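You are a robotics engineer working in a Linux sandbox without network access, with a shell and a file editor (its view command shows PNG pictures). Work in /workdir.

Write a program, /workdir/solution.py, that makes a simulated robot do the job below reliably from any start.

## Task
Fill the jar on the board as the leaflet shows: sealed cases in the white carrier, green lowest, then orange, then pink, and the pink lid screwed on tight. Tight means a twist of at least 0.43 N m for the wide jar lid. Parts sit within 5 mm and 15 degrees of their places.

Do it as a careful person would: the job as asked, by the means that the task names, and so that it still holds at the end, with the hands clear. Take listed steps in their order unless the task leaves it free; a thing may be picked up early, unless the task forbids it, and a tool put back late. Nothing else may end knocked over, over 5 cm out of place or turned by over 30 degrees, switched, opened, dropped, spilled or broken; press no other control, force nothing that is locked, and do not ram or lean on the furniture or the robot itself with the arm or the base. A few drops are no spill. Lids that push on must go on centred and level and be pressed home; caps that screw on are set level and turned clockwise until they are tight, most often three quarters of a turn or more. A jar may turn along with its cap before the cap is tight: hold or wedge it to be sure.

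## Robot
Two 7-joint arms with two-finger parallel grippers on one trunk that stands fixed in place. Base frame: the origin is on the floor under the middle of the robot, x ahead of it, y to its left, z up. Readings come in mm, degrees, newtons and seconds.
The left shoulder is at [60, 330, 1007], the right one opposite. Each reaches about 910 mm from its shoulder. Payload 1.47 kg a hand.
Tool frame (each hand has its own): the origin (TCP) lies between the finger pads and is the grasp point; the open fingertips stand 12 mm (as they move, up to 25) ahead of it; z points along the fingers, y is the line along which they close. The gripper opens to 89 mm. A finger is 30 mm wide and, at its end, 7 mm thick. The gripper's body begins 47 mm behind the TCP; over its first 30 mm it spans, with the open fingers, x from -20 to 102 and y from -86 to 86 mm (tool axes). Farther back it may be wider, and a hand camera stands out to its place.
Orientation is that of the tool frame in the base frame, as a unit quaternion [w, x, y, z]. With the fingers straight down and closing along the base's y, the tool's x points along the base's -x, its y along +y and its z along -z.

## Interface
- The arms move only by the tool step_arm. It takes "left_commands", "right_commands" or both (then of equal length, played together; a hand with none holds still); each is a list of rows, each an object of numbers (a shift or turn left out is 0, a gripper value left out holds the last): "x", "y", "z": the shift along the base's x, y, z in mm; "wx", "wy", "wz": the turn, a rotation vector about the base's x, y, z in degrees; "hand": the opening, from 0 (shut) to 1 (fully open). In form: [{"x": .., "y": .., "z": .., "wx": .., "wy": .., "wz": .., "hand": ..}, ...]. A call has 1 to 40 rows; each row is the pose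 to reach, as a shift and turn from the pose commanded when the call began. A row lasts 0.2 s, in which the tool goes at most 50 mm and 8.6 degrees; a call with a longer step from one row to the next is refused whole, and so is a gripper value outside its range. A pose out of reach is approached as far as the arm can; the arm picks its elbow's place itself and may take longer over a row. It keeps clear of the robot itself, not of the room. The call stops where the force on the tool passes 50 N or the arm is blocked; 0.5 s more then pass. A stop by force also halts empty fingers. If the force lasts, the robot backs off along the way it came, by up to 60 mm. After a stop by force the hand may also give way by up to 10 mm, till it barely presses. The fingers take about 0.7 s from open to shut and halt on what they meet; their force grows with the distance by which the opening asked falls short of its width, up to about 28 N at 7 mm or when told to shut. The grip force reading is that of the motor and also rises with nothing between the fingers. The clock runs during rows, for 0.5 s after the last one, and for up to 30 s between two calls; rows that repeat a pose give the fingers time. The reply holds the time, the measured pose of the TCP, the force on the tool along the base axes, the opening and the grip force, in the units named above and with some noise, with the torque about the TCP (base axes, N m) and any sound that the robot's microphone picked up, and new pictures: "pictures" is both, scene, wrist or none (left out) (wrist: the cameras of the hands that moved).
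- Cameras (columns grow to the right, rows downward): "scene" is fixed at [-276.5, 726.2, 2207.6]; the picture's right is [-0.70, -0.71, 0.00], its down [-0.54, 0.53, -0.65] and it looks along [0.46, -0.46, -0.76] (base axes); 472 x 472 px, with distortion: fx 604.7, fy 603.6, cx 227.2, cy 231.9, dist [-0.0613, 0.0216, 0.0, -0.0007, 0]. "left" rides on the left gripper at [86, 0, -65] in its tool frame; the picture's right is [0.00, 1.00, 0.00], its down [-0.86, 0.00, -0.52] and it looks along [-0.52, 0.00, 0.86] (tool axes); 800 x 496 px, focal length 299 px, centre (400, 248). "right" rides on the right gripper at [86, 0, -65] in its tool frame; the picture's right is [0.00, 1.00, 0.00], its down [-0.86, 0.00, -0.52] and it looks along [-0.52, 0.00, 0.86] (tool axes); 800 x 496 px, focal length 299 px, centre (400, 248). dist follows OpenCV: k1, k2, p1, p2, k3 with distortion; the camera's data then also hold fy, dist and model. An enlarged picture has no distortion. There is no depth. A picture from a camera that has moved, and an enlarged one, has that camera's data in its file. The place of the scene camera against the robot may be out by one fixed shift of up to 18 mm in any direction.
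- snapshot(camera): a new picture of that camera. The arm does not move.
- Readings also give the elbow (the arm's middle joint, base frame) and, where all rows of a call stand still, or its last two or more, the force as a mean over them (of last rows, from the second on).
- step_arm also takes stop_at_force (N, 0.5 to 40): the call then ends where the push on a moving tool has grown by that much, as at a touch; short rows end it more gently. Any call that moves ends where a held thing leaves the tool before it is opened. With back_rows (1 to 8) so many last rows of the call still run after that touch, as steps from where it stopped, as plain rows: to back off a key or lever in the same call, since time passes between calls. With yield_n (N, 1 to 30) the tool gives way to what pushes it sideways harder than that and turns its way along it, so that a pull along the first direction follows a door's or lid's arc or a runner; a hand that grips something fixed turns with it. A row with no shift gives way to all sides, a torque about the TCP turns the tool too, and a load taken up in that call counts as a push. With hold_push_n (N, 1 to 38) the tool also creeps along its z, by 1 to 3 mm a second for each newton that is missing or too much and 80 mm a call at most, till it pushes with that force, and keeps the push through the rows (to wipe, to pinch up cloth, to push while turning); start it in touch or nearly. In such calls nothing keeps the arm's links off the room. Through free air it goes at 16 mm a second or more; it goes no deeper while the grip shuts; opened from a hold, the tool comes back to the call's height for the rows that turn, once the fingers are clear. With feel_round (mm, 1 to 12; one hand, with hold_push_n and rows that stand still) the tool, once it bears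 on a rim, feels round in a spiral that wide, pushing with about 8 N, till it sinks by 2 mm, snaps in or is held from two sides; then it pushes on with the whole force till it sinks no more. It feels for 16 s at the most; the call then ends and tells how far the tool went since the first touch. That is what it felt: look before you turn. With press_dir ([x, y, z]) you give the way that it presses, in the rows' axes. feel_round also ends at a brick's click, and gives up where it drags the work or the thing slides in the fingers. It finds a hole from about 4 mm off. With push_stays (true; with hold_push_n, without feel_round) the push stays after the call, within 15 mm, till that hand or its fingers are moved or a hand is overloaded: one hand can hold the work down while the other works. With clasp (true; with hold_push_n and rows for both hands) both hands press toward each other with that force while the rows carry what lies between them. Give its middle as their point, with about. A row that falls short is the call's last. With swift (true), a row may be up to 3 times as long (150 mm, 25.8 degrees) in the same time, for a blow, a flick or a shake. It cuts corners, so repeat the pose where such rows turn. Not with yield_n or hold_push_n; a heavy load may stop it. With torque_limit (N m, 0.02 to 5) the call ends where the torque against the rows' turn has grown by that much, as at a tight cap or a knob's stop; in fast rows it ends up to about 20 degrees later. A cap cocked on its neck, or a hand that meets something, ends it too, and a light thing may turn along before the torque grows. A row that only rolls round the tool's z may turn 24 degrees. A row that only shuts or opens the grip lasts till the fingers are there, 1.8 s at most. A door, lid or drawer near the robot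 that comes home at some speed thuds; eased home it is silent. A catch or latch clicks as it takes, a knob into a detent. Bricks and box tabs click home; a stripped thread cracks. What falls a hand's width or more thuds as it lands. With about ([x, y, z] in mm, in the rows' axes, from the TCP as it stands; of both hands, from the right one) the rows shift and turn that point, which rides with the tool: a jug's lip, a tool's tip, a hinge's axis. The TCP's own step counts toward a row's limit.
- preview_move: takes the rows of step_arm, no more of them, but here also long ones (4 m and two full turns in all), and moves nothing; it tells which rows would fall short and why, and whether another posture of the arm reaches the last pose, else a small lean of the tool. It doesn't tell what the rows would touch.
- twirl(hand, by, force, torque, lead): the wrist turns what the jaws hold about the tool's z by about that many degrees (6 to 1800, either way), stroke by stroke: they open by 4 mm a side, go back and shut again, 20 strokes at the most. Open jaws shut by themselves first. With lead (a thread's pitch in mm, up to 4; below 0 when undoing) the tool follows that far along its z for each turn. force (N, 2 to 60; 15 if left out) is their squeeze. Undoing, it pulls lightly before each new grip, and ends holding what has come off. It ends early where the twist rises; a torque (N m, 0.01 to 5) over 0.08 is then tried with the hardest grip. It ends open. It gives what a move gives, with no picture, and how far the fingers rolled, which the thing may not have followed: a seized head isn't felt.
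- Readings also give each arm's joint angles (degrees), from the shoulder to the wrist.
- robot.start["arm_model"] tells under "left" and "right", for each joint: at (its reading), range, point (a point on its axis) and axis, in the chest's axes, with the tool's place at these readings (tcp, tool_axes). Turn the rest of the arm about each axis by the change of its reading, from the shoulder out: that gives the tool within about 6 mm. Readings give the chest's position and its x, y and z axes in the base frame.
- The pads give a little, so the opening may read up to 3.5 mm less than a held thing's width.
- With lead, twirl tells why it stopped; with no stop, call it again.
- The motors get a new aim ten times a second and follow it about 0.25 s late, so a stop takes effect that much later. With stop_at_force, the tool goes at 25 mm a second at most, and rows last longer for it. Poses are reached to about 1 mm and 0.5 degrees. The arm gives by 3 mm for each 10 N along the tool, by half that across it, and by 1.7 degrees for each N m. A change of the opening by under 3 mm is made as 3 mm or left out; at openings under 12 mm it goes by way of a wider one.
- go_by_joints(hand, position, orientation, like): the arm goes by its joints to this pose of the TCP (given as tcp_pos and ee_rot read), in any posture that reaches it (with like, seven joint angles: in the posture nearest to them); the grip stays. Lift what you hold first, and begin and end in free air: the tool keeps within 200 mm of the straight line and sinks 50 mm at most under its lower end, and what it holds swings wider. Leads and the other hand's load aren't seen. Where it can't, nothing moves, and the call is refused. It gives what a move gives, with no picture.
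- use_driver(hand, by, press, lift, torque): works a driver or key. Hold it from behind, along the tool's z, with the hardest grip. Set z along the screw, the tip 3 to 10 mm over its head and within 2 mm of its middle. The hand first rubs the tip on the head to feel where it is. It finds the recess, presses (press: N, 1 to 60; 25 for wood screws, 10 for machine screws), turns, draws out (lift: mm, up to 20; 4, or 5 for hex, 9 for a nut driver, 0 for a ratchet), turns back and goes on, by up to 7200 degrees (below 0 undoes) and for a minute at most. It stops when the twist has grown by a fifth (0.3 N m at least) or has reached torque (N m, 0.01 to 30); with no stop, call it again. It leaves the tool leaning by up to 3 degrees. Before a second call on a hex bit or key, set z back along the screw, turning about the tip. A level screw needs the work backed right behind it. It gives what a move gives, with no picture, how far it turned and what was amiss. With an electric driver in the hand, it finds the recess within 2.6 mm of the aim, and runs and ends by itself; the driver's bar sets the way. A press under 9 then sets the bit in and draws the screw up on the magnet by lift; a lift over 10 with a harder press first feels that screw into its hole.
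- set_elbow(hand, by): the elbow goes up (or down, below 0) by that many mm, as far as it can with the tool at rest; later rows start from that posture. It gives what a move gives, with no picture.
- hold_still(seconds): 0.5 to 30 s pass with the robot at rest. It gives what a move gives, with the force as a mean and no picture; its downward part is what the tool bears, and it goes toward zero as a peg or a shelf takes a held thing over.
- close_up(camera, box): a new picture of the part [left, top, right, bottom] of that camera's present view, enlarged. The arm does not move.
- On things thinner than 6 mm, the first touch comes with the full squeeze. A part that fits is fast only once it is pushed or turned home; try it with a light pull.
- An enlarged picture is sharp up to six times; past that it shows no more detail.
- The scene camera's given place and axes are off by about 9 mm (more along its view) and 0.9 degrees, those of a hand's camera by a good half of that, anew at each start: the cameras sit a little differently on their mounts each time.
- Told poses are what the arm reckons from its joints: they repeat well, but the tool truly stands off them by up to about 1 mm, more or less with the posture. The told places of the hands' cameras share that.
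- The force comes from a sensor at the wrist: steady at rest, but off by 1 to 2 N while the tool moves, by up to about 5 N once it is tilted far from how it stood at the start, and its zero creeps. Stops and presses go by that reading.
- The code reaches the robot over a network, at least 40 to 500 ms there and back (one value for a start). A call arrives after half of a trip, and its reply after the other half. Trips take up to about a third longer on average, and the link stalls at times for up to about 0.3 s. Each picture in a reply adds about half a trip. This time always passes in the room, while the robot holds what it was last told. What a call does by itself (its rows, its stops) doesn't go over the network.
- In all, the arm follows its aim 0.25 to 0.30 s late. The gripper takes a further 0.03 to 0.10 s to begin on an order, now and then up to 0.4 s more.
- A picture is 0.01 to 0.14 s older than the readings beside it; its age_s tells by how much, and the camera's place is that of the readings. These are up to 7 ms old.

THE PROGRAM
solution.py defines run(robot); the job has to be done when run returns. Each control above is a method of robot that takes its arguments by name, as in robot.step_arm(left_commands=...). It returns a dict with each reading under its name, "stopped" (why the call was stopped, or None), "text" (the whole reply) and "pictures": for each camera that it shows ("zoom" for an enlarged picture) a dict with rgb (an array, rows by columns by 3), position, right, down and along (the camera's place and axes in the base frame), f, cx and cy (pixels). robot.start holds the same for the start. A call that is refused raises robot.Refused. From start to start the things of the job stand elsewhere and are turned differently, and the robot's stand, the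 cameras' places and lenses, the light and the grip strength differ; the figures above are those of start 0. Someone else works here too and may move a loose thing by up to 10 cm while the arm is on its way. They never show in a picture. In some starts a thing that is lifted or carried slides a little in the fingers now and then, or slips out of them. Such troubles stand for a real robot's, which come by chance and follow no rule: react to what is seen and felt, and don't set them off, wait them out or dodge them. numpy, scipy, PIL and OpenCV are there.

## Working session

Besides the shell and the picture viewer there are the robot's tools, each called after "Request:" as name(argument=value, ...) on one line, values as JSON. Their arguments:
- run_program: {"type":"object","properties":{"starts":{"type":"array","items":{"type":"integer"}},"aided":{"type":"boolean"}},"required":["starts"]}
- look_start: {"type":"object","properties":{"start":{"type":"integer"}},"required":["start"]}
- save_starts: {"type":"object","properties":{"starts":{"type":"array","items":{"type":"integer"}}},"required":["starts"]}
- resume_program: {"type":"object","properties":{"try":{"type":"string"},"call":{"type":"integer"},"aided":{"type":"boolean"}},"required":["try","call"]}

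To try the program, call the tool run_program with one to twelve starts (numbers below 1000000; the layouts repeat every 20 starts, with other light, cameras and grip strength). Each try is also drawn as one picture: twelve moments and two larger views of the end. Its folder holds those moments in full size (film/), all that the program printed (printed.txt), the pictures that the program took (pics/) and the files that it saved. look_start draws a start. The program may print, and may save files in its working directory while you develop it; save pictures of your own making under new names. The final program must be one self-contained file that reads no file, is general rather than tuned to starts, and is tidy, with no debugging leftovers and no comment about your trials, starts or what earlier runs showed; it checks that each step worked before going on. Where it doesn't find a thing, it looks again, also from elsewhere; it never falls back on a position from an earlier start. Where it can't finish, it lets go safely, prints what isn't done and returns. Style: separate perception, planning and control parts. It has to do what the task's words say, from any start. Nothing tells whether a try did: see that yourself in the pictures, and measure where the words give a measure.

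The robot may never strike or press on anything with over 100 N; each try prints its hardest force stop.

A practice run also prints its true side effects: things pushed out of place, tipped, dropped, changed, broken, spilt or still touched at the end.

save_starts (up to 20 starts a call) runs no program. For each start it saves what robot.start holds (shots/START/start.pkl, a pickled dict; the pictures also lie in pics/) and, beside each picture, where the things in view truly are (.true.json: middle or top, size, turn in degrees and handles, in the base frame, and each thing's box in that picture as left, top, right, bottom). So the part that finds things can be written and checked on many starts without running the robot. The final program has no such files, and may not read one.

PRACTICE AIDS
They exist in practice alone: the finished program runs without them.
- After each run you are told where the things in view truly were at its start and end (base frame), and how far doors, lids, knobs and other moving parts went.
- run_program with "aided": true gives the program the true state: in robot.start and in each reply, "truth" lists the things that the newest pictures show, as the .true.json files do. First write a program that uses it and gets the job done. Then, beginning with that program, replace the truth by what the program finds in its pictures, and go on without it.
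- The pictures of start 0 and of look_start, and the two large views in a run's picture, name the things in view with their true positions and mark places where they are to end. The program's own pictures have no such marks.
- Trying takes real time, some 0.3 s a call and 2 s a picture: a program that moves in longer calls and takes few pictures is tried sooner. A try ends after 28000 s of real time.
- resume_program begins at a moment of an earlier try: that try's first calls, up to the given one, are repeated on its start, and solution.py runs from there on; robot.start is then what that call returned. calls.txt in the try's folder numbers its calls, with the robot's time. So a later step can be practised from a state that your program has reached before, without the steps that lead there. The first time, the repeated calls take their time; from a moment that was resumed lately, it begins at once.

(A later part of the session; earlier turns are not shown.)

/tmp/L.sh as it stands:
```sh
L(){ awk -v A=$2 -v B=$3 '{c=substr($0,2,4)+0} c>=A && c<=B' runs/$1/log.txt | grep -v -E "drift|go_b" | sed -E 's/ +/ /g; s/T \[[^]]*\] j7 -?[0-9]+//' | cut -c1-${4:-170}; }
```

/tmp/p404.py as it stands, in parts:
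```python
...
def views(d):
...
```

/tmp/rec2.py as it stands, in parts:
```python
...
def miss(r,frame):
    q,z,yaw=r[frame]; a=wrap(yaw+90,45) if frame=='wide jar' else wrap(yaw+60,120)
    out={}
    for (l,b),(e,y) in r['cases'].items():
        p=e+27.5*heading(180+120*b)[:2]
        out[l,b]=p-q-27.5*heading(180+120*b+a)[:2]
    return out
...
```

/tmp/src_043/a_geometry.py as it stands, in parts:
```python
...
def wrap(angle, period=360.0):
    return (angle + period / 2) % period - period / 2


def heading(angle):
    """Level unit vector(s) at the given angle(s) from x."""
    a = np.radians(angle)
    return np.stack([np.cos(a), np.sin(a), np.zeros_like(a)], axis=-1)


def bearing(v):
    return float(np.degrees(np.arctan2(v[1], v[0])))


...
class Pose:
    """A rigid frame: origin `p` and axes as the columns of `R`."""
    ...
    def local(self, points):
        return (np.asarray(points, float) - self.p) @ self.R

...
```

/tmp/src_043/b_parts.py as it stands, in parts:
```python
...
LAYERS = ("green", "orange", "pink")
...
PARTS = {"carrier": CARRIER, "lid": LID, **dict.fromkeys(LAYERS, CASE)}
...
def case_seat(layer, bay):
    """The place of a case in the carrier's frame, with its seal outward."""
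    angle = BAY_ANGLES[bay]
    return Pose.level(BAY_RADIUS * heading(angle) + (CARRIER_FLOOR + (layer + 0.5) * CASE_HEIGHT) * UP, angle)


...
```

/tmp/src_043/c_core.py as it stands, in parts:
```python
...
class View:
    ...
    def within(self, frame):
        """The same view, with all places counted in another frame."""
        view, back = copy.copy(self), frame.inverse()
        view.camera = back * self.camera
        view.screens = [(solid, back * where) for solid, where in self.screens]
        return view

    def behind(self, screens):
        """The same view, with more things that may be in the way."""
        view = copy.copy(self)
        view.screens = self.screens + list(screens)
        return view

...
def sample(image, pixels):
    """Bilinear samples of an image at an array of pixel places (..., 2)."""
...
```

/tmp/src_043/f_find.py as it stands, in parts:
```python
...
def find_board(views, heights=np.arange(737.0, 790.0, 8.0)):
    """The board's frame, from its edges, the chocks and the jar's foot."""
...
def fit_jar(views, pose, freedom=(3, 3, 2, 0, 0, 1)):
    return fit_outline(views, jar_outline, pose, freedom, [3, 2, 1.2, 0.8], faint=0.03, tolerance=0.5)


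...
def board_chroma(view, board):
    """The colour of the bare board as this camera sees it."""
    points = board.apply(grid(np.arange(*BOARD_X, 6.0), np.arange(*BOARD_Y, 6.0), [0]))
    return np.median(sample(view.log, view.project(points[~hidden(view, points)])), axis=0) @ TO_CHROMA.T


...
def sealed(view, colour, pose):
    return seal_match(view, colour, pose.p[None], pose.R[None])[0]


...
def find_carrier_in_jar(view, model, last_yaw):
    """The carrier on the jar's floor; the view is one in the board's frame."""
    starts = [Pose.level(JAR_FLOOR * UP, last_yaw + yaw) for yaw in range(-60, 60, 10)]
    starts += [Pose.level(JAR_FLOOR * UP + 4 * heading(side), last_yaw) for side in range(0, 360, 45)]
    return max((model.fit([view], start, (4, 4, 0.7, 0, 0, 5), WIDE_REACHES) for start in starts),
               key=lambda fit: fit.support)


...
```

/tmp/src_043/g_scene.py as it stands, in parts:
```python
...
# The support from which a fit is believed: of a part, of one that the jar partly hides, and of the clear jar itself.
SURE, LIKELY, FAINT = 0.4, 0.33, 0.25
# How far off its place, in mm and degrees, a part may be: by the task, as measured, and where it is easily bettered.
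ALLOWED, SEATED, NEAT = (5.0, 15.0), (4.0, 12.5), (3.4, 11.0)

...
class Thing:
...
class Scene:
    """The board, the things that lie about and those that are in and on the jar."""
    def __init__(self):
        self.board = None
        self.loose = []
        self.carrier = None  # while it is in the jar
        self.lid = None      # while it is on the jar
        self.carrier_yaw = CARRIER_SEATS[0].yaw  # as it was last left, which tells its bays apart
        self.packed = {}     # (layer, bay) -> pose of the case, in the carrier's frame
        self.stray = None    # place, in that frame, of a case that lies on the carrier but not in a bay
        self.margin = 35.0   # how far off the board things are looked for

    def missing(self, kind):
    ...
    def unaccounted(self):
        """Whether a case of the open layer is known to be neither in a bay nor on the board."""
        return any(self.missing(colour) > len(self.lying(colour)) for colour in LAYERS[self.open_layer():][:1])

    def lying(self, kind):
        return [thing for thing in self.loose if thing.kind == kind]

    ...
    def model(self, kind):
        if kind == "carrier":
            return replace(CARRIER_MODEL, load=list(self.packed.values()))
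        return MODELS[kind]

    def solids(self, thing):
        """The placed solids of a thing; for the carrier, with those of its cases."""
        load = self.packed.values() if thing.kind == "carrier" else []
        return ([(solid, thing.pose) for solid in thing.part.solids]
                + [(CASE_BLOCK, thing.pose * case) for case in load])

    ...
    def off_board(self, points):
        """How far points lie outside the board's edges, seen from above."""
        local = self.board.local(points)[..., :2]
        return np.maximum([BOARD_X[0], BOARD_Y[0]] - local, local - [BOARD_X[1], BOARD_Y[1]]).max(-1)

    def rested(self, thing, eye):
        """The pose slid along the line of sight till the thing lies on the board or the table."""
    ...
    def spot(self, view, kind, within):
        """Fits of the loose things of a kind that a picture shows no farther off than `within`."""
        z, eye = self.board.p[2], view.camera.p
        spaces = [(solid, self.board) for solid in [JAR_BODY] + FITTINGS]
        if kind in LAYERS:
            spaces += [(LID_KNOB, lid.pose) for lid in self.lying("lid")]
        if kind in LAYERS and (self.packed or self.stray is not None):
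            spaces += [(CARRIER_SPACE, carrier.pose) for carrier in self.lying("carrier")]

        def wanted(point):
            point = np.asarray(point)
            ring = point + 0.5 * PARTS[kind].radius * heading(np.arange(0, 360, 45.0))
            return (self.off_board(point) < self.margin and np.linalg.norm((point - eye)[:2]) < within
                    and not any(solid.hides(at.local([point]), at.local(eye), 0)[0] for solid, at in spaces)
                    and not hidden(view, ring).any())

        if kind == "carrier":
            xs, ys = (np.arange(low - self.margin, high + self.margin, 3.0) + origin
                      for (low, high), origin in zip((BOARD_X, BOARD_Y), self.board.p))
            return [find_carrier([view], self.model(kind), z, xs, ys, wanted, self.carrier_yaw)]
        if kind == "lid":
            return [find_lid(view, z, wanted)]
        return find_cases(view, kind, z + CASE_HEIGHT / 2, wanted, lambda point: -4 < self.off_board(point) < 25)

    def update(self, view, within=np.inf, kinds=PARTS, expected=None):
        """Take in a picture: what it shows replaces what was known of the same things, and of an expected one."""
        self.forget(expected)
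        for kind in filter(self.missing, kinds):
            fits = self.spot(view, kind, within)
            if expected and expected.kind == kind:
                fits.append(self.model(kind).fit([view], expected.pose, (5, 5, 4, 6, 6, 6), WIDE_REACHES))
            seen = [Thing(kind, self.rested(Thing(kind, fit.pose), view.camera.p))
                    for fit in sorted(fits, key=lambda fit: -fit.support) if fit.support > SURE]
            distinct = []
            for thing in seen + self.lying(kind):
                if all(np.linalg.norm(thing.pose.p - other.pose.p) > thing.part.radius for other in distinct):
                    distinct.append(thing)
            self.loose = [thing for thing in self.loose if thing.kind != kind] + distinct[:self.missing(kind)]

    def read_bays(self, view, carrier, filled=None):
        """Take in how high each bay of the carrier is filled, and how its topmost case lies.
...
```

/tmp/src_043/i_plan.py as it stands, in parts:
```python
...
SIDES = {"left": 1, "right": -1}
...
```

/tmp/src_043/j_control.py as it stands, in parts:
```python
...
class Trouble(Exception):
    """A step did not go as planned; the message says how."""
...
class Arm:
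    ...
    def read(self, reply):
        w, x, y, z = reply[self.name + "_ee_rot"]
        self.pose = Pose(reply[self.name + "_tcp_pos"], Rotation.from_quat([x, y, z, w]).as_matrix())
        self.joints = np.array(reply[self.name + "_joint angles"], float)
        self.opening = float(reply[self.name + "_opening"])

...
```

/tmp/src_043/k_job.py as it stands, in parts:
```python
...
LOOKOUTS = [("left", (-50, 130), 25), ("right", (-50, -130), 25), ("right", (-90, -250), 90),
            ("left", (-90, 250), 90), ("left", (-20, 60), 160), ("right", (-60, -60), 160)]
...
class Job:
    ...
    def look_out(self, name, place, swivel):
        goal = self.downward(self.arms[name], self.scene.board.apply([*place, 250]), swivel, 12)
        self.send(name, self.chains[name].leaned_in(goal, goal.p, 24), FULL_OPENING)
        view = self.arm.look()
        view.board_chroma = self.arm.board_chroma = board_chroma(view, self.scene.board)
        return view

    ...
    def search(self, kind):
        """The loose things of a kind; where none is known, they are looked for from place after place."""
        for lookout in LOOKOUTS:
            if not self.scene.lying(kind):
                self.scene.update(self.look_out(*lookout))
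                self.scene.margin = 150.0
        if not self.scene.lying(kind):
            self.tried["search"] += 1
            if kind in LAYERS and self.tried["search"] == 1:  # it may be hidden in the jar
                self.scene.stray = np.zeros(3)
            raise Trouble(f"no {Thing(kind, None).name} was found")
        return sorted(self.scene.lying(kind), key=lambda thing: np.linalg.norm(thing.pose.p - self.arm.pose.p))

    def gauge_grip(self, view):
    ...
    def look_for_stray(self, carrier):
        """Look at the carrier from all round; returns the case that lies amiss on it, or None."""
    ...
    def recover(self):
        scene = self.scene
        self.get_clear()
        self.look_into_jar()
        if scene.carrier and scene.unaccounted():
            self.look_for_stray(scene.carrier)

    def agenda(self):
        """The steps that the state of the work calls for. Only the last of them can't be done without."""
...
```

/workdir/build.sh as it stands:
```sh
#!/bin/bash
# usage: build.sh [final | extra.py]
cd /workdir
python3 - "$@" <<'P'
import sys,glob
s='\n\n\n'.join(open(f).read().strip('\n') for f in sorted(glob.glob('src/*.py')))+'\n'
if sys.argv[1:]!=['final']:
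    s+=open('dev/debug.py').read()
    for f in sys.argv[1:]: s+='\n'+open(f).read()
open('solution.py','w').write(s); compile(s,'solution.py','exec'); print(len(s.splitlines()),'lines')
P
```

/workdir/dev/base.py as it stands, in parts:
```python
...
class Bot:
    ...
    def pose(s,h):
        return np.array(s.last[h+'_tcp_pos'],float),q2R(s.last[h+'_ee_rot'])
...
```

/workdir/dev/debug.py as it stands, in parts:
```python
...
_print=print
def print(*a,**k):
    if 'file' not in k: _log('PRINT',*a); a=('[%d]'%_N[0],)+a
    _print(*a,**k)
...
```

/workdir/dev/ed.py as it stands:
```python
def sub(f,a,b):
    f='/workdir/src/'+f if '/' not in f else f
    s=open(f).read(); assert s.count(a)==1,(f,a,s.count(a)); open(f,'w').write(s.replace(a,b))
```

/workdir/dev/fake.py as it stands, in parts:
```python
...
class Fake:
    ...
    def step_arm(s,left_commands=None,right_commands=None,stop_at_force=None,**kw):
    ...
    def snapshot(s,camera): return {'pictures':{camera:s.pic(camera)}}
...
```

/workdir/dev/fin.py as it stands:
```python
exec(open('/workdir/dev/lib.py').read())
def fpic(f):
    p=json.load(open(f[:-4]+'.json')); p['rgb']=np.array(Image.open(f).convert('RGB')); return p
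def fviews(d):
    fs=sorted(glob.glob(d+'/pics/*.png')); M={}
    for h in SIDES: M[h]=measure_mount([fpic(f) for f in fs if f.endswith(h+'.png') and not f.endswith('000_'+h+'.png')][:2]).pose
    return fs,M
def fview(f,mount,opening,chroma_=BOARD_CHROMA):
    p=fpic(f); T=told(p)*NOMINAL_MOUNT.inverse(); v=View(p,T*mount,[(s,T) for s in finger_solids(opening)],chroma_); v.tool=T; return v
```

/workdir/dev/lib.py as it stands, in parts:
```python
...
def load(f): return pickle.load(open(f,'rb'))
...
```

View /tmp/a.png

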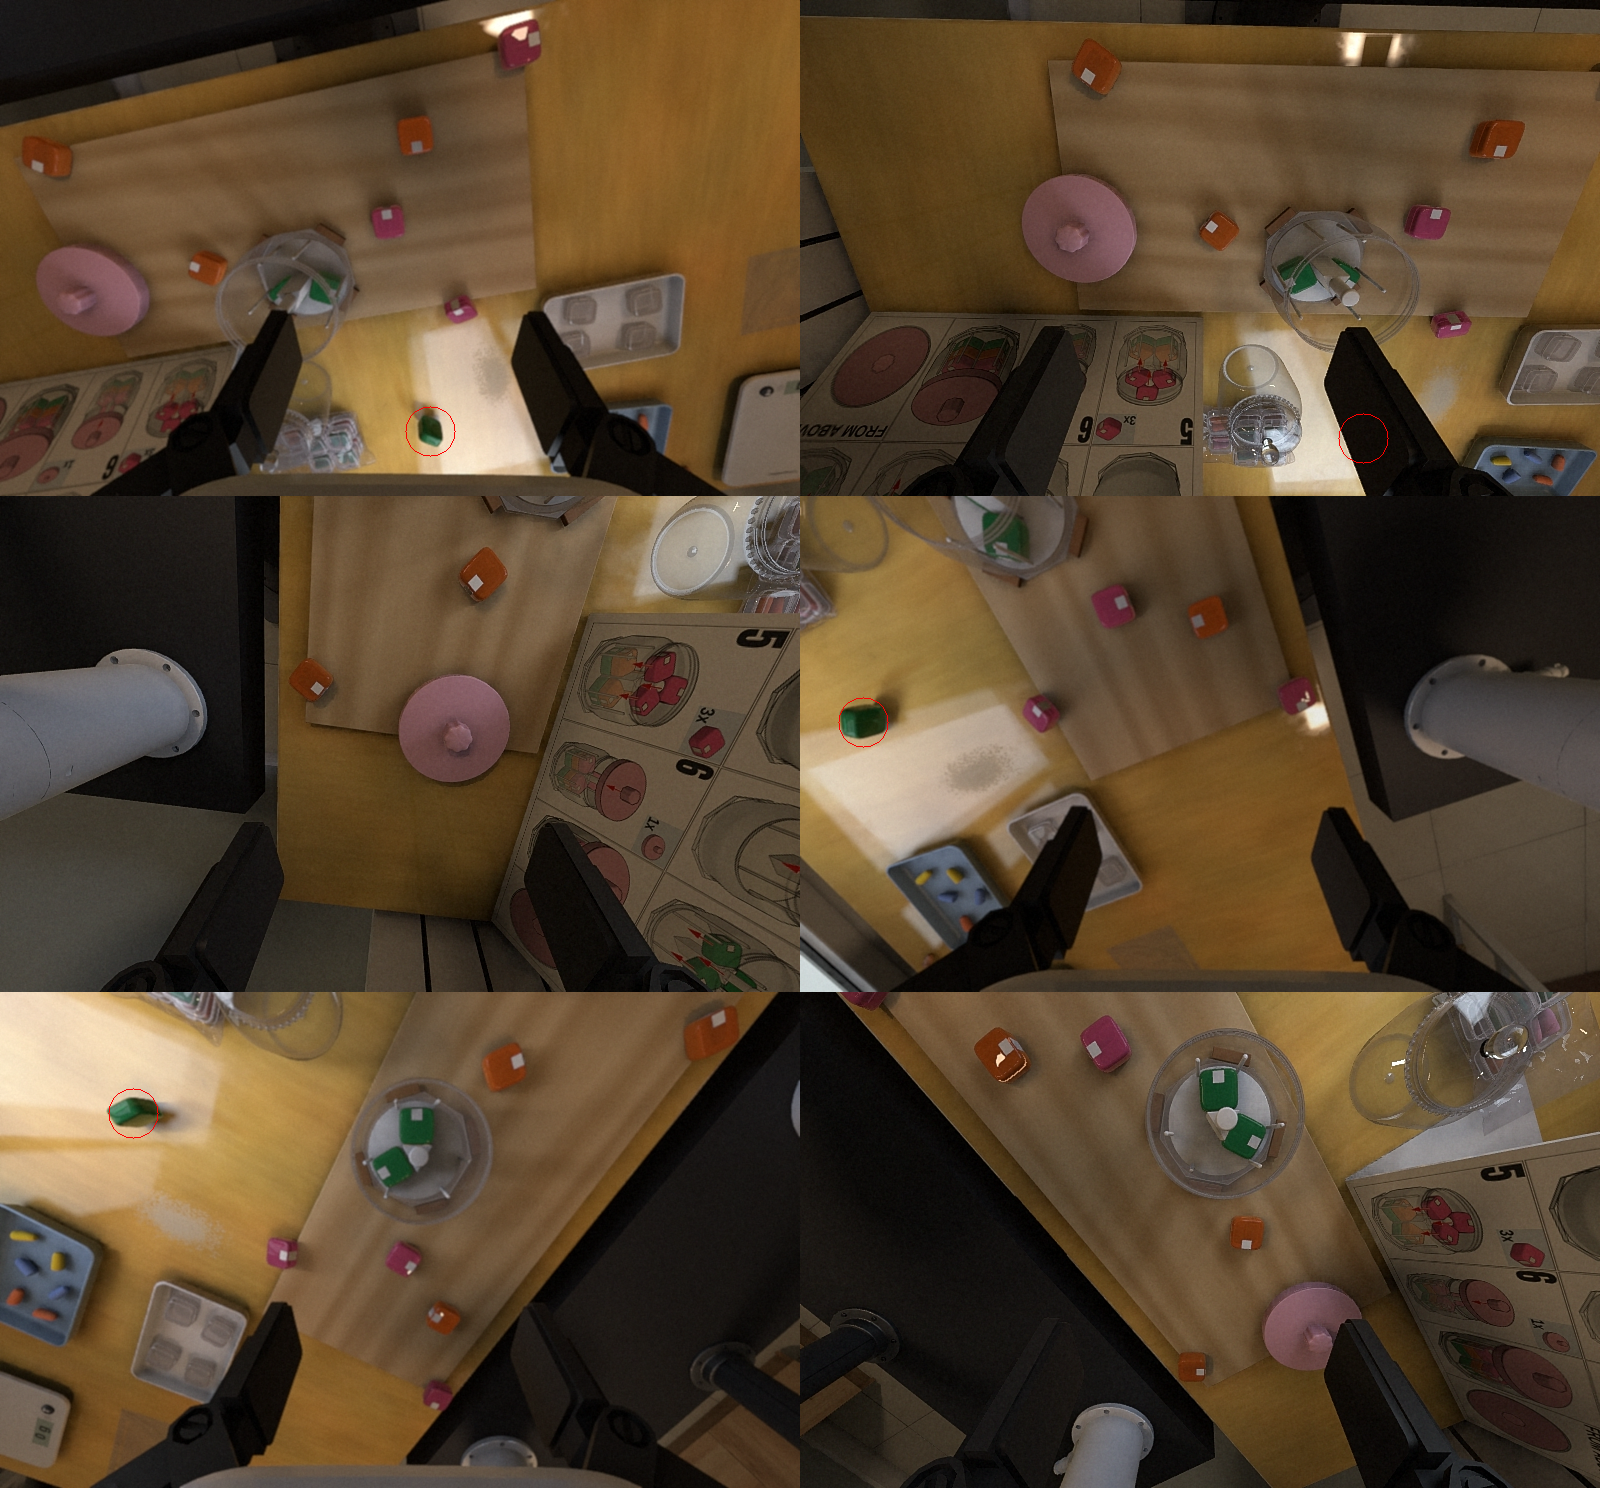

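```bash
cd /workdir; ./build.sh >/dev/null; cat > /tmp/fp.py <<'E'
exec(open('/workdir/dev/fin.py').read())
import multiprocessing as mp
np.set_printoptions(precision=0)
def work(d):
    fs=sorted(glob.glob(d+'/pics/*.png')); out=[]
    try: fs,M=fviews(d)
    except Exception as e: return [str(e)]
    wide=[f for f in fs if f.endswith(('left.png','right.png')) and '/000_' not in f]
    V=[fview(f,M[f[:-4].split('_')[-1]],88.8) for f in wide[:4]]
    s=Scene(); s.board=find_board(V[:2]).pose; s.margin=450
    for f in wide:
        v=fview(f,M[f[:-4].split('_')[-1]],88.8)
        if v.tool.p[2]<990: continue
        v.board_chroma=board_chroma(v,s.board)
        for k in LAYERS:
            for fit in Scene.spot(s,v,k,np.inf):
                t=s.rested(Thing(k,fit.pose),v.camera.p)
                if s.off_board(t.p)>35: out.append('%s %s %s %.2f %s z %.0f tilt %.0f seal %.2f'%(d[-3:],f[-13:],k,fit.support,s.board.local(t.p),fit.pose.p[2],t.tilt,sealed(v,k,fit.pose)))
    return out
with mp.Pool(4) as p:
    for o in p.imap(work,sorted(glob.glob('/workdir/runs/043_start*')+glob.glob('/workdir/runs/036_start*'))):
        for l in o: print(l)
E
time python3 /tmp/fp.py; ./build.sh final; nproc
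```

```text
697 /124_left.png green 0.50 [-232.    1.   -2.] z 758 tilt 180 seal 0.07
697 /145_left.png green 0.50 [-232.    1.   -2.] z 757 tilt 179 seal 0.05
698 /105_left.png green 0.31 [132.  96.  -2.] z 718 tilt 0 seal 0.06
698 /116_left.png green 0.68 [137.  96.  -2.] z 751 tilt 0 seal 0.38
722 /115_left.png green 0.22 [279. 109.   7.] z 715 tilt 90 seal 0.00
722 /126_left.png green 0.26 [278. 109.   7.] z 743 tilt 90 seal 0.00
722 /128_left.png green 0.23 [279. 110.   8.] z 720 tilt 90 seal 0.00
722 /148_left.png green 0.22 [279. 108.   7.] z 717 tilt 90 seal 0.00
722 /158_left.png green 0.21 [278. 108.   7.] z 742 tilt 90 seal 0.00
722 /161_left.png green 0.23 [278. 110.   8.] z 727 tilt 90 seal 0.00
722 /181_left.png green 0.21 [278. 107.   7.] z 717 tilt 90 seal 0.00
722 /191_left.png green 0.27 [277. 110.   7.] z 745 tilt 90 seal 0.00
722 /193_left.png green 0.25 [280. 111.   7.] z 726 tilt 90 seal 0.00
2341 lines
2
real	3m52.667s
user	6m43.163s
sys	0m47.305s
```

```bash
cd /workdir; for s in 719 721 724 728; do echo $s; tail -45 runs/043_start$s/calls.txt | awk '{printf "%s:%s ", $1, $4}'; echo; ls runs/043_start$s/pics | grep png | tail -12 | tr '\n' ' '; echo; done; cat dev/mont.py | head -30
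```

```text
719
312:step_arm 313:step_arm 314:step_arm 315:step_arm 316:step_arm 317:preview_move 318:step_arm 319:go_by_joints 320:close_up 321:close_up 322:preview_move 323:step_arm 324:hold_still 325:step_arm 326:step_arm 327:step_arm 328:step_arm 329:step_arm 330:step_arm 331:preview_move 332:step_arm 333:go_by_joints 334:close_up 335:go_by_joints 336:step_arm 337:snapshot 338:preview_move 339:step_arm 340:close_up 341:step_arm 342:step_arm 343:step_arm 344:step_arm 345:go_by_joints 346:close_up 347:step_arm 348:step_arm 349:step_arm 350:close_up 351:twirl 352:step_arm 353:close_up 354:preview_move 355:step_arm 356:go_by_joints 
338_zoom.png 343_zoom.png 347_zoom.png 349_zoom.png 363_zoom.png 364_zoom.png 377_zoom.png 380_right.png 384_zoom.png 390_zoom.png 394_zoom.png 398_zoom.png 
721
226:step_arm 227:step_arm 228:step_arm 229:step_arm 230:close_up 231:go_by_joints 232:step_arm 233:close_up 234:close_up 235:preview_move 236:step_arm 237:hold_still 238:step_arm 239:step_arm 240:step_arm 241:step_arm 242:step_arm 243:step_arm 244:preview_move 245:step_arm 246:go_by_joints 247:close_up 248:go_by_joints 249:go_by_joints 250:step_arm 251:snapshot 252:preview_move 253:step_arm 254:close_up 255:step_arm 256:step_arm 257:step_arm 258:step_arm 259:go_by_joints 260:close_up 261:step_arm 262:step_arm 263:step_arm 264:close_up 265:twirl 266:step_arm 267:close_up 268:preview_move 269:step_arm 270:go_by_joints 
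252_zoom.png 255_zoom.png 261_zoom.png 267_zoom.png 270_zoom.png 271_zoom.png 285_zoom.png 290_right.png 293_zoom.png 299_zoom.png 303_zoom.png 307_zoom.png 
724
283:close_up 284:step_arm 285:step_arm 286:step_arm 287:step_arm 288:close_up 289:go_by_joints 290:step_arm 291:close_up 292:close_up 293:preview_move 294:step_arm 295:hold_still 296:step_arm 297:step_arm 298:step_arm 299:step_arm 300:step_arm 301:step_arm 302:preview_move 303:step_arm 304:go_by_joints 305:close_up 306:go_by_joints 307:step_arm 308:snapshot 309:preview_move 310:step_arm 311:close_up 312:step_arm 313:step_arm 314:step_arm 315:step_arm 316:go_by_joints 317:close_up 318:step_arm 319:step_arm 320:step_arm 321:close_up 322:twirl 323:step_arm 324:close_up 325:preview_move 326:step_arm 327:go_by_joints 
313_zoom.png 316_zoom.png 322_zoom.png 327_zoom.png 331_zoom.png 332_zoom.png 345_zoom.png 348_left.png 352_zoom.png 358_zoom.png 362_zoom.png 366_zoom.png 
728
212:step_arm 213:step_arm 214:step_arm 215:step_arm 216:snapshot 217:close_up 218:preview_move 219:step_arm 220:close_up 221:step_arm 222:step_arm 223:step_arm 224:step_arm 225:go_by_joints 226:close_up 227:step_arm 228:step_arm 229:step_arm 230:step_arm 231:close_up 232:go_by_joints 233:step_arm 234:close_up 235:go_by_joints 236:step_arm 237:snapshot 238:preview_move 239:step_arm 240:close_up 241:step_arm 242:step_arm 243:step_arm 244:step_arm 245:go_by_joints 246:close_up 247:step_arm 248:step_arm 249:step_arm 250:close_up 251:twirl 252:step_arm 253:close_up 254:preview_move 255:step_arm 256:go_by_joints 
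247_zoom.png 253_right.png 254_zoom.png 257_zoom.png 263_zoom.png 269_zoom.png 272_zoom.png 276_right.png 279_zoom.png 285_zoom.png 289_zoom.png 293_zoom.png 
import sys
from PIL import Image
import numpy as np
def mont(files,out,cols=2,rot=False,gain=None,scale=1):
    ims=[Image.open(f).convert('RGB') for f in files]
    if rot: ims=[i.rotate(180) for i in ims]
    if gain:
        ims=[Image.fromarray(np.clip(np.asarray(i).astype(float)*(240/np.percentile(np.asarray(i),99) if gain=='auto' else gain),0,255).astype(np.uint8)) for i in ims]
    if scale!=1: ims=[i.resize((int(i.width*scale),int(i.height*scale)),Image.LANCZOS) for i in ims]
    w=max(i.width for i in ims);h=max(i.height for i in ims)
    W=Image.new('RGB',(w*cols,h*((len(ims)+cols-1)//cols)))
    for k,i in enumerate(ims): W.paste(i,(w*(k%cols),h*(k//cols)))
    W.save(out)
if __name__=='__main__':
    import argparse
    a=argparse.ArgumentParser();a.add_argument('f',nargs='+');a.add_argument('-o',default='/tmp/a.png');a.add_argument('-c',type=int,default=2);a.add_argument('-r',action='store_true');a.add_argument('-g',default=None);a.add_argument('-s',type=float,default=1)
    a=a.parse_args(); mont(a.f,a.o,a.c,a.r,a.g if a.g in(None,'auto') else float(a.g),a.s)
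```

```bash
cd /workdir; python3 - <<'E'
exec(open('/workdir/dev/ed.py').read())
sub('g_scene.py','''SURE, LIKELY, FAINT = 0.4, 0.33, 0.25
''','''SURE, LIKELY, FAINT = 0.4, 0.33, 0.25
HINT = 0.12  # the support from which a fit is worth a closer look
''')
sub('g_scene.py','''        self.margin = 35.0   # how far off the board things are looked for
''','''        self.margins = dict.fromkeys(PARTS, 35.0)  # how far off the board things are looked for
''')
sub('g_scene.py','''        z, eye = self.board.p[2], view.camera.p
''','''        z, eye, margin = self.board.p[2], view.camera.p, self.margins[kind]
''')
sub('g_scene.py','self.off_board(point) < self.margin and','self.off_board(point) < margin and')
sub('g_scene.py','np.arange(low - self.margin, high + self.margin, 3.0)','np.arange(low - margin, high + margin, 3.0)')
sub('g_scene.py','kinds=PARTS, expected=None):','kinds=PARTS, expected=None, least=SURE):')
sub('g_scene.py','key=lambda fit: -fit.support) if fit.support > SURE]','key=lambda fit: -fit.support) if fit.support > least]')
sub('k_job.py','''        for lookout in LOOKOUTS:
            if not self.scene.lying(kind):
                self.scene.update(self.look_out(*lookout))
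                self.scene.margin = 150.0
        if not self.scene.lying(kind):
            self.tried["search"] += 1
            if kind in LAYERS and self.tried["search"] == 1:  # it may be hidden in the jar
                self.scene.stray = np.zeros(3)
            raise Trouble(f"no {Thing(kind, None).name} was found")
        return sorted(self.scene.lying(kind), key=lambda thing: np.linalg.norm(thing.pose.p - self.arm.pose.p))
''','''        scene, views = self.scene, []
        for lookout in LOOKOUTS:
            if not scene.lying(kind):
                views.append(self.look_out(*lookout))
                scene.update(views[-1])
                scene.margins[kind] = 450.0 if kind in LAYERS else 150.0  # a case may roll far
        if not scene.lying(kind):
            self.tried["search"] += 1
            if kind in LAYERS:
                for view in views:
                    scene.update(view, kinds=[kind], least=HINT)
        if not scene.lying(kind):
            raise Trouble(f"no {Thing(kind, None).name} was found")
        return sorted(scene.lying(kind), key=lambda thing: np.linalg.norm(thing.pose.p - self.arm.pose.p))
''')
sub('k_job.py','''        if scene.carrier and scene.unaccounted():
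            self.look_for_stray(scene.carrier)
''','''        if scene.carrier and scene.unaccounted():
            if not self.look_for_stray(scene.carrier) and self.tried["search"] == 2 and not self.tried["lift_carrier"]:
                scene.stray = np.zeros(3)  # the jar may hide it
''')
E
grep -n "margin\b" src/g_scene.py src/k_job.py; grep -n "def unit" -A4 src/a_geometry.py; ./build.sh > /dev/null; cat > /tmp/lastlook.py <<'E'
exec(open('/workdir/dev/fin.py').read())
np.set_printoptions(precision=1)
for st,J,ns in ((719,(437,-90),(363,377)),(721,(587,-40),(270,285)),(724,(487,10),(331,345)),(728,(437,10),(272,))):
    d='/workdir/runs/043_start%d'%st; fs,M=fviews(d)
    for n in ns:
        f=f'{d}/pics/{n}_zoom.png'; best=None
        for h in SIDES:
            v=fview(f,M[h],34.0); s=Scene(); s.board=Pose([*J,760.6]); s.carrier_yaw=60
            w=fview([x for x in fs if x.endswith(h+'.png')][2],M[h],88.8); v.board_chroma=board_chroma(w,s.board)
            s.packed={(l,b):case_seat(l,b) for l in range(3) for b in range(3)}
            c=find_carrier_in_jar(v.within(s.board),s.model('carrier'),60); s.carrier=Thing('carrier',s.board*c.pose)
            Scene.read_bays(s,v,s.carrier); j=fit_jar([v.behind(s.solids(s.carrier))],s.board,(3,3,1,0,0,1))
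            print(st,n,h,'sup %.2f %.2f'%(c.support,j.support),'jar',j.pose.p[:2]-J,'carrier',c.pose.p[:2],'%.1f'%wrap(c.pose.yaw-60,120),[(s.carrier.pose*s.packed[2,b]).p[:2] for b in range(3) if (2,b) in s.packed])
E
python3 /tmp/lastlook.py; ./build.sh final
```

```text
src/g_scene.py:125:        z, eye, margin = self.board.p[2], view.camera.p, self.margins[kind]
src/g_scene.py:135:            return (self.off_board(point) < margin and np.linalg.norm((point - eye)[:2]) < within
src/g_scene.py:140:            xs, ys = (np.arange(low - margin, high + margin, 3.0) + origin
27:def unit(v):
28-    v = np.asarray(v, float)
29-    return v / (np.linalg.norm(v, axis=-1, keepdims=True) + 1e-12)
30-
31-
719 363 left sup 0.60 0.31 jar [ 1.6 -0.3] carrier [8.1 2.7] 0.1 [array([457.9, -64.2]), array([416.5, -86.7]), array([ 459.1, -112.7])]
719 363 right sup 0.63 0.50 jar [ 0.8 -2. ] carrier [ 4.  -1.5] -0.1 [array([454. , -68.7]), array([412.6, -90.7]), array([ 454.6, -117. ])]
719 377 left sup 0.56 0.32 jar [-0.  1.] carrier [6.9 1.4] 0.2 [array([456.9, -65.1]), array([415.3, -87.3]), array([ 458. , -114.1])]
719 377 right sup 0.61 0.51 jar [ 0.5 -2.1] carrier [ 2.9 -2.8] -0.3 [array([452.8, -69.7]), array([411.3, -91.4]), array([ 453.5, -118.4])]
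721 270 left sup 0.55 0.42 jar [ 1.  -0.3] carrier [ 3.2 -0.6] -0.3 [array([603.8, -16.6]), array([562.3, -40.8]), array([604.3, -65.7])]
721 270 right sup 0.39 0.25 jar [-0.   1.2] carrier [2.  3.9] 0.6 [array([602.4, -13. ]), array([561.8, -36.7]), array([602.6, -60.5])]
721 285 left sup 0.56 0.45 jar [ 0.9 -0.1] carrier [0.5 0.2] 0.4 [array([600.8, -15.5]), array([559.6, -40.3]), array([601.9, -64.7])]
721 285 right sup 0.41 0.25 jar [-0.4  1.3] carrier [-0.6  4.7] 1.5 [array([599.4, -11.9]), array([559.3, -36.3]), array([600.5, -59.5])]
724 331 left sup 0.56 0.35 jar [-0.6  0.2] carrier [ 3.5 -2.4] -0.1 [array([504.5,  31.8]), array([462.1,   7.3]), array([503.6, -16.2])]
724 331 right sup 0.46 0.22 jar [0.1 1.5] carrier [5.9 5. ] -0.7 [array([507.3,  39.4]), array([464.5,  15.1]), array([505.9,  -8.6])]
724 345 left sup 0.56 0.38 jar [-0.6  0.1] carrier [ 2.2 -1.4] 0.5 [array([502.9,  32.8]), array([460.8,   8. ]), array([502.5, -15.1])]
724 345 right sup 0.47 0.22 jar [0.  1.5] carrier [4.6 6. ] -0.1 [array([505.7,  40.4]), array([463.2,  15.8]), array([504.8,  -7.6])]
728 272 left sup 0.57 0.19 jar [ 0.4 -0.1] carrier [5.8 2.5] 0.3 [array([456.1,  35.7]), array([414.7,  11.3]), array([455.9, -12.3])]
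728 272 right sup 0.58 0.58 jar [-1.2 -1.3] carrier [-2.9 -1.2] 0.0 [array([447.3,  32. ]), array([406. ,   7.8]), array([447., -16.])]
2347 lines
```

Request:
save_starts(starts=[722])

```text
shots/722: start.pkl, pics/000_scene.true.json, pics/000_right.true.json, pics/000_left.true.json
```

```bash
cd /workdir; for d in runs/035_start* runs/040_start* runs/042*; do awk -v s=${d: -3} '/CARRIER/{last=$0; if(w){print "   after:",$0; w=0}} /===== centre_carrier/{print s,last; w=1}' $d/log.txt; done | cut -c1-130; . /tmp/L.sh; L 040_start712 257 275 230
```

```text
685 [247 451.6]    CARRIER [-0.8 -0.4  0.7] yaw -0.6 tilt 0.0 worst 5.0 best 2.9 off
   after: [259 470.5]    CARRIER [0.2 1.6 0.7] yaw -0.1 tilt 0.0 worst 3.7 best 2.9 off
685 [259 470.5]    CARRIER [0.2 1.6 0.7] yaw -0.1 tilt 0.0 worst 3.7 best 2.9 off
   after: [271 489.3]    CARRIER [0.8 1.2 0.3] yaw 0.5 tilt 0.0 worst 3.1 best 2.9 
686 [218 388.0]    CARRIER [ 0.3  0.8 -0.2] yaw -4.0 tilt 0.0 worst 3.3 best 2.5 off
   after: [230 407.8]    CARRIER [ 1.   0.3 -0.2] yaw 0.0 tilt 0.0 worst 2.9 best 2.0 off
686 [230 407.8]    CARRIER [ 1.   0.3 -0.2] yaw 0.0 tilt 0.0 worst 2.9 best 2.0 off
   after: [242 425.8]    CARRIER [ 0.9 -0.8 -0. ] yaw -0.1 tilt 0.0 worst 2.4 best 2.1 
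688 [201 342.5]    CARRIER [1.  1.  0.1] yaw -0.8 tilt 0.0 worst 3.6 best 2.1 off
   after: [213 361.5]    CARRIER [-0.9  0.1  0.3] yaw -0.2 tilt 0.0 worst 2.1 best 2.1 
690 [329 691.0]    CARRIER [1.2 1.3 0.3] yaw -0.4 tilt 0.0 worst 3.6 best 2.3 off
   after: [341 709.6]    CARRIER [0.8 0.8 0.2] yaw -0.1 tilt 0.0 worst 3.1 best 2.1 off
690 [341 709.6]    CARRIER [0.8 0.8 0.2] yaw -0.1 tilt 0.0 worst 3.1 best 2.1 off
   after: [353 728.8]    CARRIER [0.4 0.5 0.3] yaw 0.1 tilt 0.0 worst 2.9 best 2.2 off
691 [387 840.2]    CARRIER [-0.3 -0.4 -0.1] yaw -0.1 tilt 0.0 worst 3.7 best 2.2 off
   after: [399 865.1]    CARRIER [ 1.4 -1.7  0.1] yaw -0.0 tilt 0.0 worst 2.8 best 2.2 off
691 [399 865.1]    CARRIER [ 1.4 -1.7  0.1] yaw -0.0 tilt 0.0 worst 2.8 best 2.2 off
   after: [411 886.8]    CARRIER [ 1.3 -2.  -0.1] yaw -0.1 tilt 0.0 worst 3.0 best 2.2 off
693 [232 417.5]    CARRIER [0.6 1.  0.6] yaw -1.2 tilt 0.0 worst 3.4 best 2.3 off
   after: [245 441.6]    CARRIER [ 0.9 -1.5 -0.1] yaw -0.7 tilt 0.0 worst 3.5 best 2.3 off
693 [245 441.6]    CARRIER [ 0.9 -1.5 -0.1] yaw -0.7 tilt 0.0 worst 3.5 best 2.3 off
   after: [257 466.2]    CARRIER [ 0.7 -0.1  0.3] yaw 0.2 tilt 0.0 worst 2.6 best 2.3 
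694 [205 366.9]    CARRIER [-0.6  1.  -0.5] yaw 0.2 tilt 0.0 worst 4.2 best 2.8 off
   after: [217 386.3]    CARRIER [-0.  -0.1  0.3] yaw 0.2 tilt 0.0 worst 3.0 best 2.8 
703 [301 533.9]    CARRIER [-0.7 -0.7  0.3] yaw -1.1 tilt 0.0 worst 4.5 best 3.2 off
   after: [315 553.7]    CARRIER [-0.8 -0.1  0.1] yaw -0.2 tilt 0.0 worst 3.5 best 3.2 
703 [357 677.3]    CARRIER [-0.5 -0.2  0.4] yaw 3.0 tilt 0.0 worst 4.6 best 3.2 off
   after: [371 696.2]    CARRIER [ 0.2 -0.5  0. ] yaw 0.1 tilt 0.0 worst 4.1 best 3.2 off
708 [308 540.4]    CARRIER [ 0.5 -0.1 -0.7] yaw 0.2 tilt 0.0 worst 3.6 best 2.9 off
   after: [322 561.0]    CARRIER [ 1.2 -0.5 -0.2] yaw 0.2 tilt 0.0 worst 3.0 best 2.9 
708 [364 682.5]    CARRIER [ 1.5 -0.9  0.3] yaw 2.5 tilt 0.0 worst 3.7 best 2.9 off
   after: [378 700.4]    CARRIER [0.9 0.2 0.1] yaw 0.1 tilt 0.0 worst 3.8 best 2.9 off
710 [293 516.1]    CARRIER [ 1.1 -1.2  0.1] yaw 2.5 tilt 0.0 worst 3.2 best 2.0 off
   after: [308 549.4]    CARRIER [1.  0.5 0.2] yaw 0.2 tilt 0.0 worst 2.6 best 2.0 
711 [297 557.1]    CARRIER [ 1.5  1.  -0.4] yaw 0.5 tilt 0.0 worst 3.7 best 2.7 off
   after: [311 581.7]    CARRIER [-0.4  1.7  0.1] yaw -0.1 tilt 0.0 worst 3.6 best 2.7 off
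711 [311 581.7]    CARRIER [-0.4  1.7  0.1] yaw -0.1 tilt 0.0 worst 3.6 best 2.7 off
   after: [325 604.2]    CARRIER [ 0.8  0.7 -0.2] yaw -0.1 tilt 0.0 worst 3.2 best 2.7 
711 [368 777.0]    CARRIER [ 1.4  1.7 -0.3] yaw 2.7 tilt 0.0 worst 4.6 best 2.7 off
   after: [382 797.3]    CARRIER [ 0.8  1.3 -0.4] yaw -0.0 tilt 0.0 worst 3.3 best 2.7 
711 [444 979.4]    CARRIER [ 0.4  0.5 -0.1] yaw -0.4 tilt 0.0 worst 2.9 best 2.7 
   after: [458 999.7]    CARRIER [ 0.6  1.1 -0.4] yaw -0.4 tilt 0.0 worst 3.0 best 2.7 
712 [257 447.8]    CARRIER [ 1.2  1.6 -0.2] yaw 1.9 tilt 0.0 worst 3.7 best 2.0 off
   after: [272 480.1]    CARRIER [0.6 1.1 0.5] yaw 0.6 tilt 0.0 worst 2.8 best 2.0 off
713 [242 404.1]    CARRIER [-0.2  0.5 -0.2] yaw 1.3 tilt 0.0 worst 4.1 best 2.6 off
   after: [257 433.5]    CARRIER [ 1.  -1.2 -0.2] yaw 0.1 tilt 0.0 worst 2.6 best 2.5 
714 [370 763.6]    CARRIER [ 0.1 -1.5  0.5] yaw -0.4 tilt 0.0 worst 5.0 best 2.8 off
   after: [384 785.4]    CARRIER [ 1.4 -0.3  0.3] yaw -0.5 tilt 0.0 worst 3.7 best 2.8 off
714 [384 785.4]    CARRIER [ 1.4 -0.3  0.3] yaw -0.5 tilt 0.0 worst 3.7 best 2.8 off
   after: [398 806.0]    CARRIER [ 1.7 -0.4  0.2] yaw -0.2 tilt 0.0 worst 3.8 best 2.9 off
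715 [269 532.9]    CARRIER [-0.7  0.5  0.1] yaw -1.1 tilt 0.0 worst 4.7 best 2.5 off
   after: [283 554.9]    CARRIER [-0.5 -1.2  0.2] yaw 0.0 tilt 0.0 worst 3.0 best 2.5 
715 [327 689.2]    CARRIER [-1.5 -1.2  0.3] yaw 2.4 tilt 0.0 worst 4.1 best 2.5 off
   after: [342 724.4]    CARRIER [-1.3 -1.2  0. ] yaw 0.3 tilt 0.0 worst 3.7 best 2.5 off
716 [250 452.5]    CARRIER [-1.5 -1.2 -0.7] yaw -0.6 tilt 0.0 worst 3.6 best 1.5 off
   after: [264 472.2]    CARRIER [-0.1 -0.7  0. ] yaw 0.6 tilt 0.0 worst 2.8 best 1.6 off
716 [264 472.2]    CARRIER [-0.1 -0.7  0. ] yaw 0.6 tilt 0.0 worst 2.8 best 1.6 off
   after: [278 494.8]    CARRIER [-0.6 -0.3  0.1] yaw 0.1 tilt 0.0 worst 2.4 best 1.6 
716 [324 640.4]    CARRIER [-1.8 -0.5  0.2] yaw 2.5 tilt 0.0 worst 4.1 best 2.0 off
   after: [338 667.3]    CARRIER [1.1 0.1 0.6] yaw -0.1 tilt 0.0 worst 2.1 best 2.0 
714 [458 943.2]    CARRIER [ 1.6 -1.2  0.2] yaw 2.1 tilt 0.0 worst 3.6 best 2.9 off
   after: [473 978.0]    CARRIER [2.  0.4 0.6] yaw -0.0 tilt 0.0 worst 3.1 best 2.9 
[257 447.8] find_carrier_in_jar sup 0.50 [ 2.2 -0.8 4.2] yaw -57.9 tilt 0.0
[257 447.8] find_lid_on_jar sup 0.25 [-6.4 -3.3 85.7] yaw 0.0 tilt 8.1
[257 447.8] BAYS 9 p0: -0° -0.1 -1.3 z0.4 t1 s0.68 l0.68 | p1: -1° 0.7 0.1 z0.4 t0 s0.68 l0.68 | p2: -0° -1.2 0.0 z0.2 t2 s0.67 l0.72
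[257 447.8] fit_jar sup 0.44 [488.6 8.6 760.4] yaw 0.2 tilt 0.0
[257 447.8] CARRIER [ 1.2 1.6 -0.2] yaw 1.9 tilt 0.0 worst 3.7 best 2.0 off
[257 447.8] ===== centre_carrier
[259 460.4] fit ['carrier'] sup 0.58 [490.3 7.8 764.2] yaw -58.0 tilt 0.0 moved [-0.3 -0.5 0.1 -0. -0. -0.1]
[261 462.5] l step [490.7 7.7 891.2] err [ 0.4 -0.1 0. -0.2 0.1 -0.2] open 34.4 F [0.2, 0.4, -0.6]  
[262 464.2] l hold [490.8 7.9 891.4] err [ 0.5 0.1 0.2 -0.3 0. -0.2] open 34.4 F [0.1, 0.3, -0.4]  
[263 465.1] l step [489.9 7.6 879.6] err [-0.4 -0.2 0.4 -0.3 0. -0.2] open 34.4 F [0.2, 0.2, -0.2]  
[264 466.6] l step touch [490.2 8.1 861.3] err [-0.1 0.3 0.1 -0.3 0. -0.2] open 34.4 F [0.1, 0.2, -0.1]  
[265 467.9] l step [490.2 7.9 861.4] err [-0.1 0.1 0.2 -0.3 0. -0.2] open 15.7 F [0.2, 0.0, 0.0]  
[266 469.2] l step [489. 7.9 865. ] err [-0. -0.3 -0.3 -0.2 0.1 0.2] open 15.7 F [0.3, 0.1, -1.3]  
[267 470.3] l step touch [489.5 7.8 861.3] err [ 0.5 -0.4 1.5 -0.3 0. 0.2] open 15.7 F [-0.4, 0.6, 2.3]  
[268 471.4] l step [488.9 8.8 860.2] err [-0.1 0.6 0.4 -0.3 0. 0.2] open 34.0 F [0.2, 0.2, -0.3]  
[270 473.0] l step [489. 7.9 925.3] err [-0. -0.3 -0.1 -0.3 0. 0.2] open 34.0 F [-0.1, 0.1, -0.4]  
[272 480.1] find_carrier_in_jar sup 0.52 [1.2 0.2 4.3] yaw -59.6 tilt 0.0
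[272 480.1] find_lid_on_jar sup 0.24 [-7.3 -2.9 86.5] yaw 0.0 tilt 8.1
[272 480.1] BAYS 9 p0: -0° -0.1 -1.7 z0.3 t1 s0.66 l0.68 | p1: -1° 0.2 0.2 z0.2 t1 s0.74 l0.69 | p2: 0° -1.1 0.2 z0.1 t2 s0.70 l0.71
[272 480.1] fit_jar sup 0.43 [488.6 8.8 760.2] yaw 0.0 tilt 0.0
[272 480.1] CARRIER [0.6 1.1 0.5] yaw 0.6 tilt 0.0 worst 2.8 best 2.0 off
[274 480.1] plan knob_move 0.2s ('left', 'lid', '[364.9 -70.5 760.9] yaw -0.1 tilt 0.1', 'grip', 'w 28 slant 0 tip [ 0. 0. 25.]', 'bay', None, 'goal', '[488.6 8.8 849. ] yaw 0.0 tilt 0.0')
```

```bash
cd /workdir; ./build.sh >/dev/null; cat >> /tmp/rec2.py <<'E'
print('stage displacement of cases in the jar frame: rms about 0, rms about the stack mean, max; yaw change rms')
D={0:[],1:[],2:[]}
for f in sorted(glob.glob('/workdir/runs/040_start*/recs.pkl')):
    cyc=[]
    for r in load(f):
        if 'before' in r['label']: cyc.append([r])
        else: cyc[-1].append(r)
    for c in cyc:
        if len(c)<4: continue
        for i in range(3):
            a,b=miss(c[i],'wide jar'),miss(c[i+1],'wide jar'); ks=[k for k in a if k in b]
            d=np.array([b[k]-a[k] for k in ks]); y=np.array([c[i+1]['cases'][k][1]-c[i]['cases'][k][1] for k in ks])
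            D[i].append([np.sqrt((d**2).sum(1).mean()),np.sqrt(((d-d.mean(0))**2).sum(1).mean()),np.linalg.norm(d,axis=1).max(),y.std()])
for i in D: print(i,np.mean(D[i],0),np.sort(np.array(D[i])[:,2]).round(1))
E
python3 /tmp/rec2.py | tail -4; cat > exp/lid4.py <<'E'
import random
def _state(robot,J=np.array([487.,10.])):
    t=robot.snapshot(camera='scene')['truth']; t=t.get('things',t) if isinstance(t,dict) else t
    S={}
    for x in t:
        q=np.array(x['centre'][:2])-J
        if x['name'] in ('case carrier','wide jar','wide jar lid') and np.linalg.norm(q)<20: S[x['name'][-3:]]=np.r_[q,x['yaw'],x['centre'][2],x['tilt']]
        if x['name']=='sealed case' and np.linalg.norm(q)<50: S[round((x['centre'][2]-778)/18),round((bearing(np.r_[q,0])-180)/120)%3]=np.r_[q,x['yaw']]
    return S
def RESUME(robot):
    here=np.array([488.7,9.2,913.6]); home=np.array([487.2,10.3]); out=[]
    def go(p,step=28,**kw):
        nonlocal here
        d=np.array(p)-here; n=int(np.linalg.norm(d)/step)+1
        r=robot.step_arm(left_commands=[dict(zip('xyz',(d*k/n).tolist())) for k in range(1,n+1)],**kw)
        here=np.array(r['left_tcp_pos']) if r['stopped'] else np.array(p,float); return r
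    rnd=random.Random(1); a=_state(robot)
    for i in range(9):
        ang=i*137.5; off=home+rnd.choice([1.0,1.5,2.0])*heading(ang)[:2]
        for v in rnd.sample(['now','slow','drop'],3):
            go([*(home-0.6*(off-home)),913]); go([*(home-0.6*(off-home)),903],5)
            go([*(home-0.6*(off-home)),913]); go([*off,913]); a=_state(robot)
            if v=='now': r=go([*off,892],5,stop_at_force=5)
            elif v=='slow': r=go([*off,898],0.8,stop_at_force=4)
            else: r=go([*off,902.5],5,stop_at_force=5)
            robot.step_arm(left_commands=[dict(hand=0.52)]); b=_state(robot)
            ks=[k for k in a if isinstance(k,tuple) and k in b]; d=np.array([b[k]-a[k] for k in ks])
            _print(v,off-home,'z %.1f'%r['left_tcp_pos'][2],'F',r['left_ft_force'],'jar',a['jar'][:2],b['jar'][:2],'lid',b['lid'],'mean',d.mean(0),'sd',d.std(0))
            out.append((v,a,b))
            go([*b['lid'][:2]*0.5+home*0.5+np.array([243.6,5.15]),900.5]); robot.step_arm(left_commands=[dict(hand=0.18)])
            go([*here[:2],913],3)
    _pk.dump(out,open('out.pkl','wb'))
E
./build.sh exp/lid4.py
```

```text
stage displacement of cases in the jar frame: rms about 0, rms about the stack mean, max; yaw change rms
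0 [1.34 0.82 2.29 0.52] [0.  1.  1.  1.  1.4 2.  2.  2.2 2.2 2.2 2.5 2.8 3.  3.2 3.2 3.6 3.6 4.2]
1 [0.75 0.59 1.18 0.4 ] [0.6 0.6 0.9 1.  1.  1.  1.1 1.1 1.1 1.2 1.3 1.3 1.4 1.4 1.5 1.5 1.5 1.9]
2 [0.99 0.7  1.54 0.45] [0.5 1.  1.  1.  1.1 1.2 1.3 1.3 1.4 1.4 1.5 1.8 1.8 1.8 1.9 2.1 2.2 3.2]
2547 lines
```

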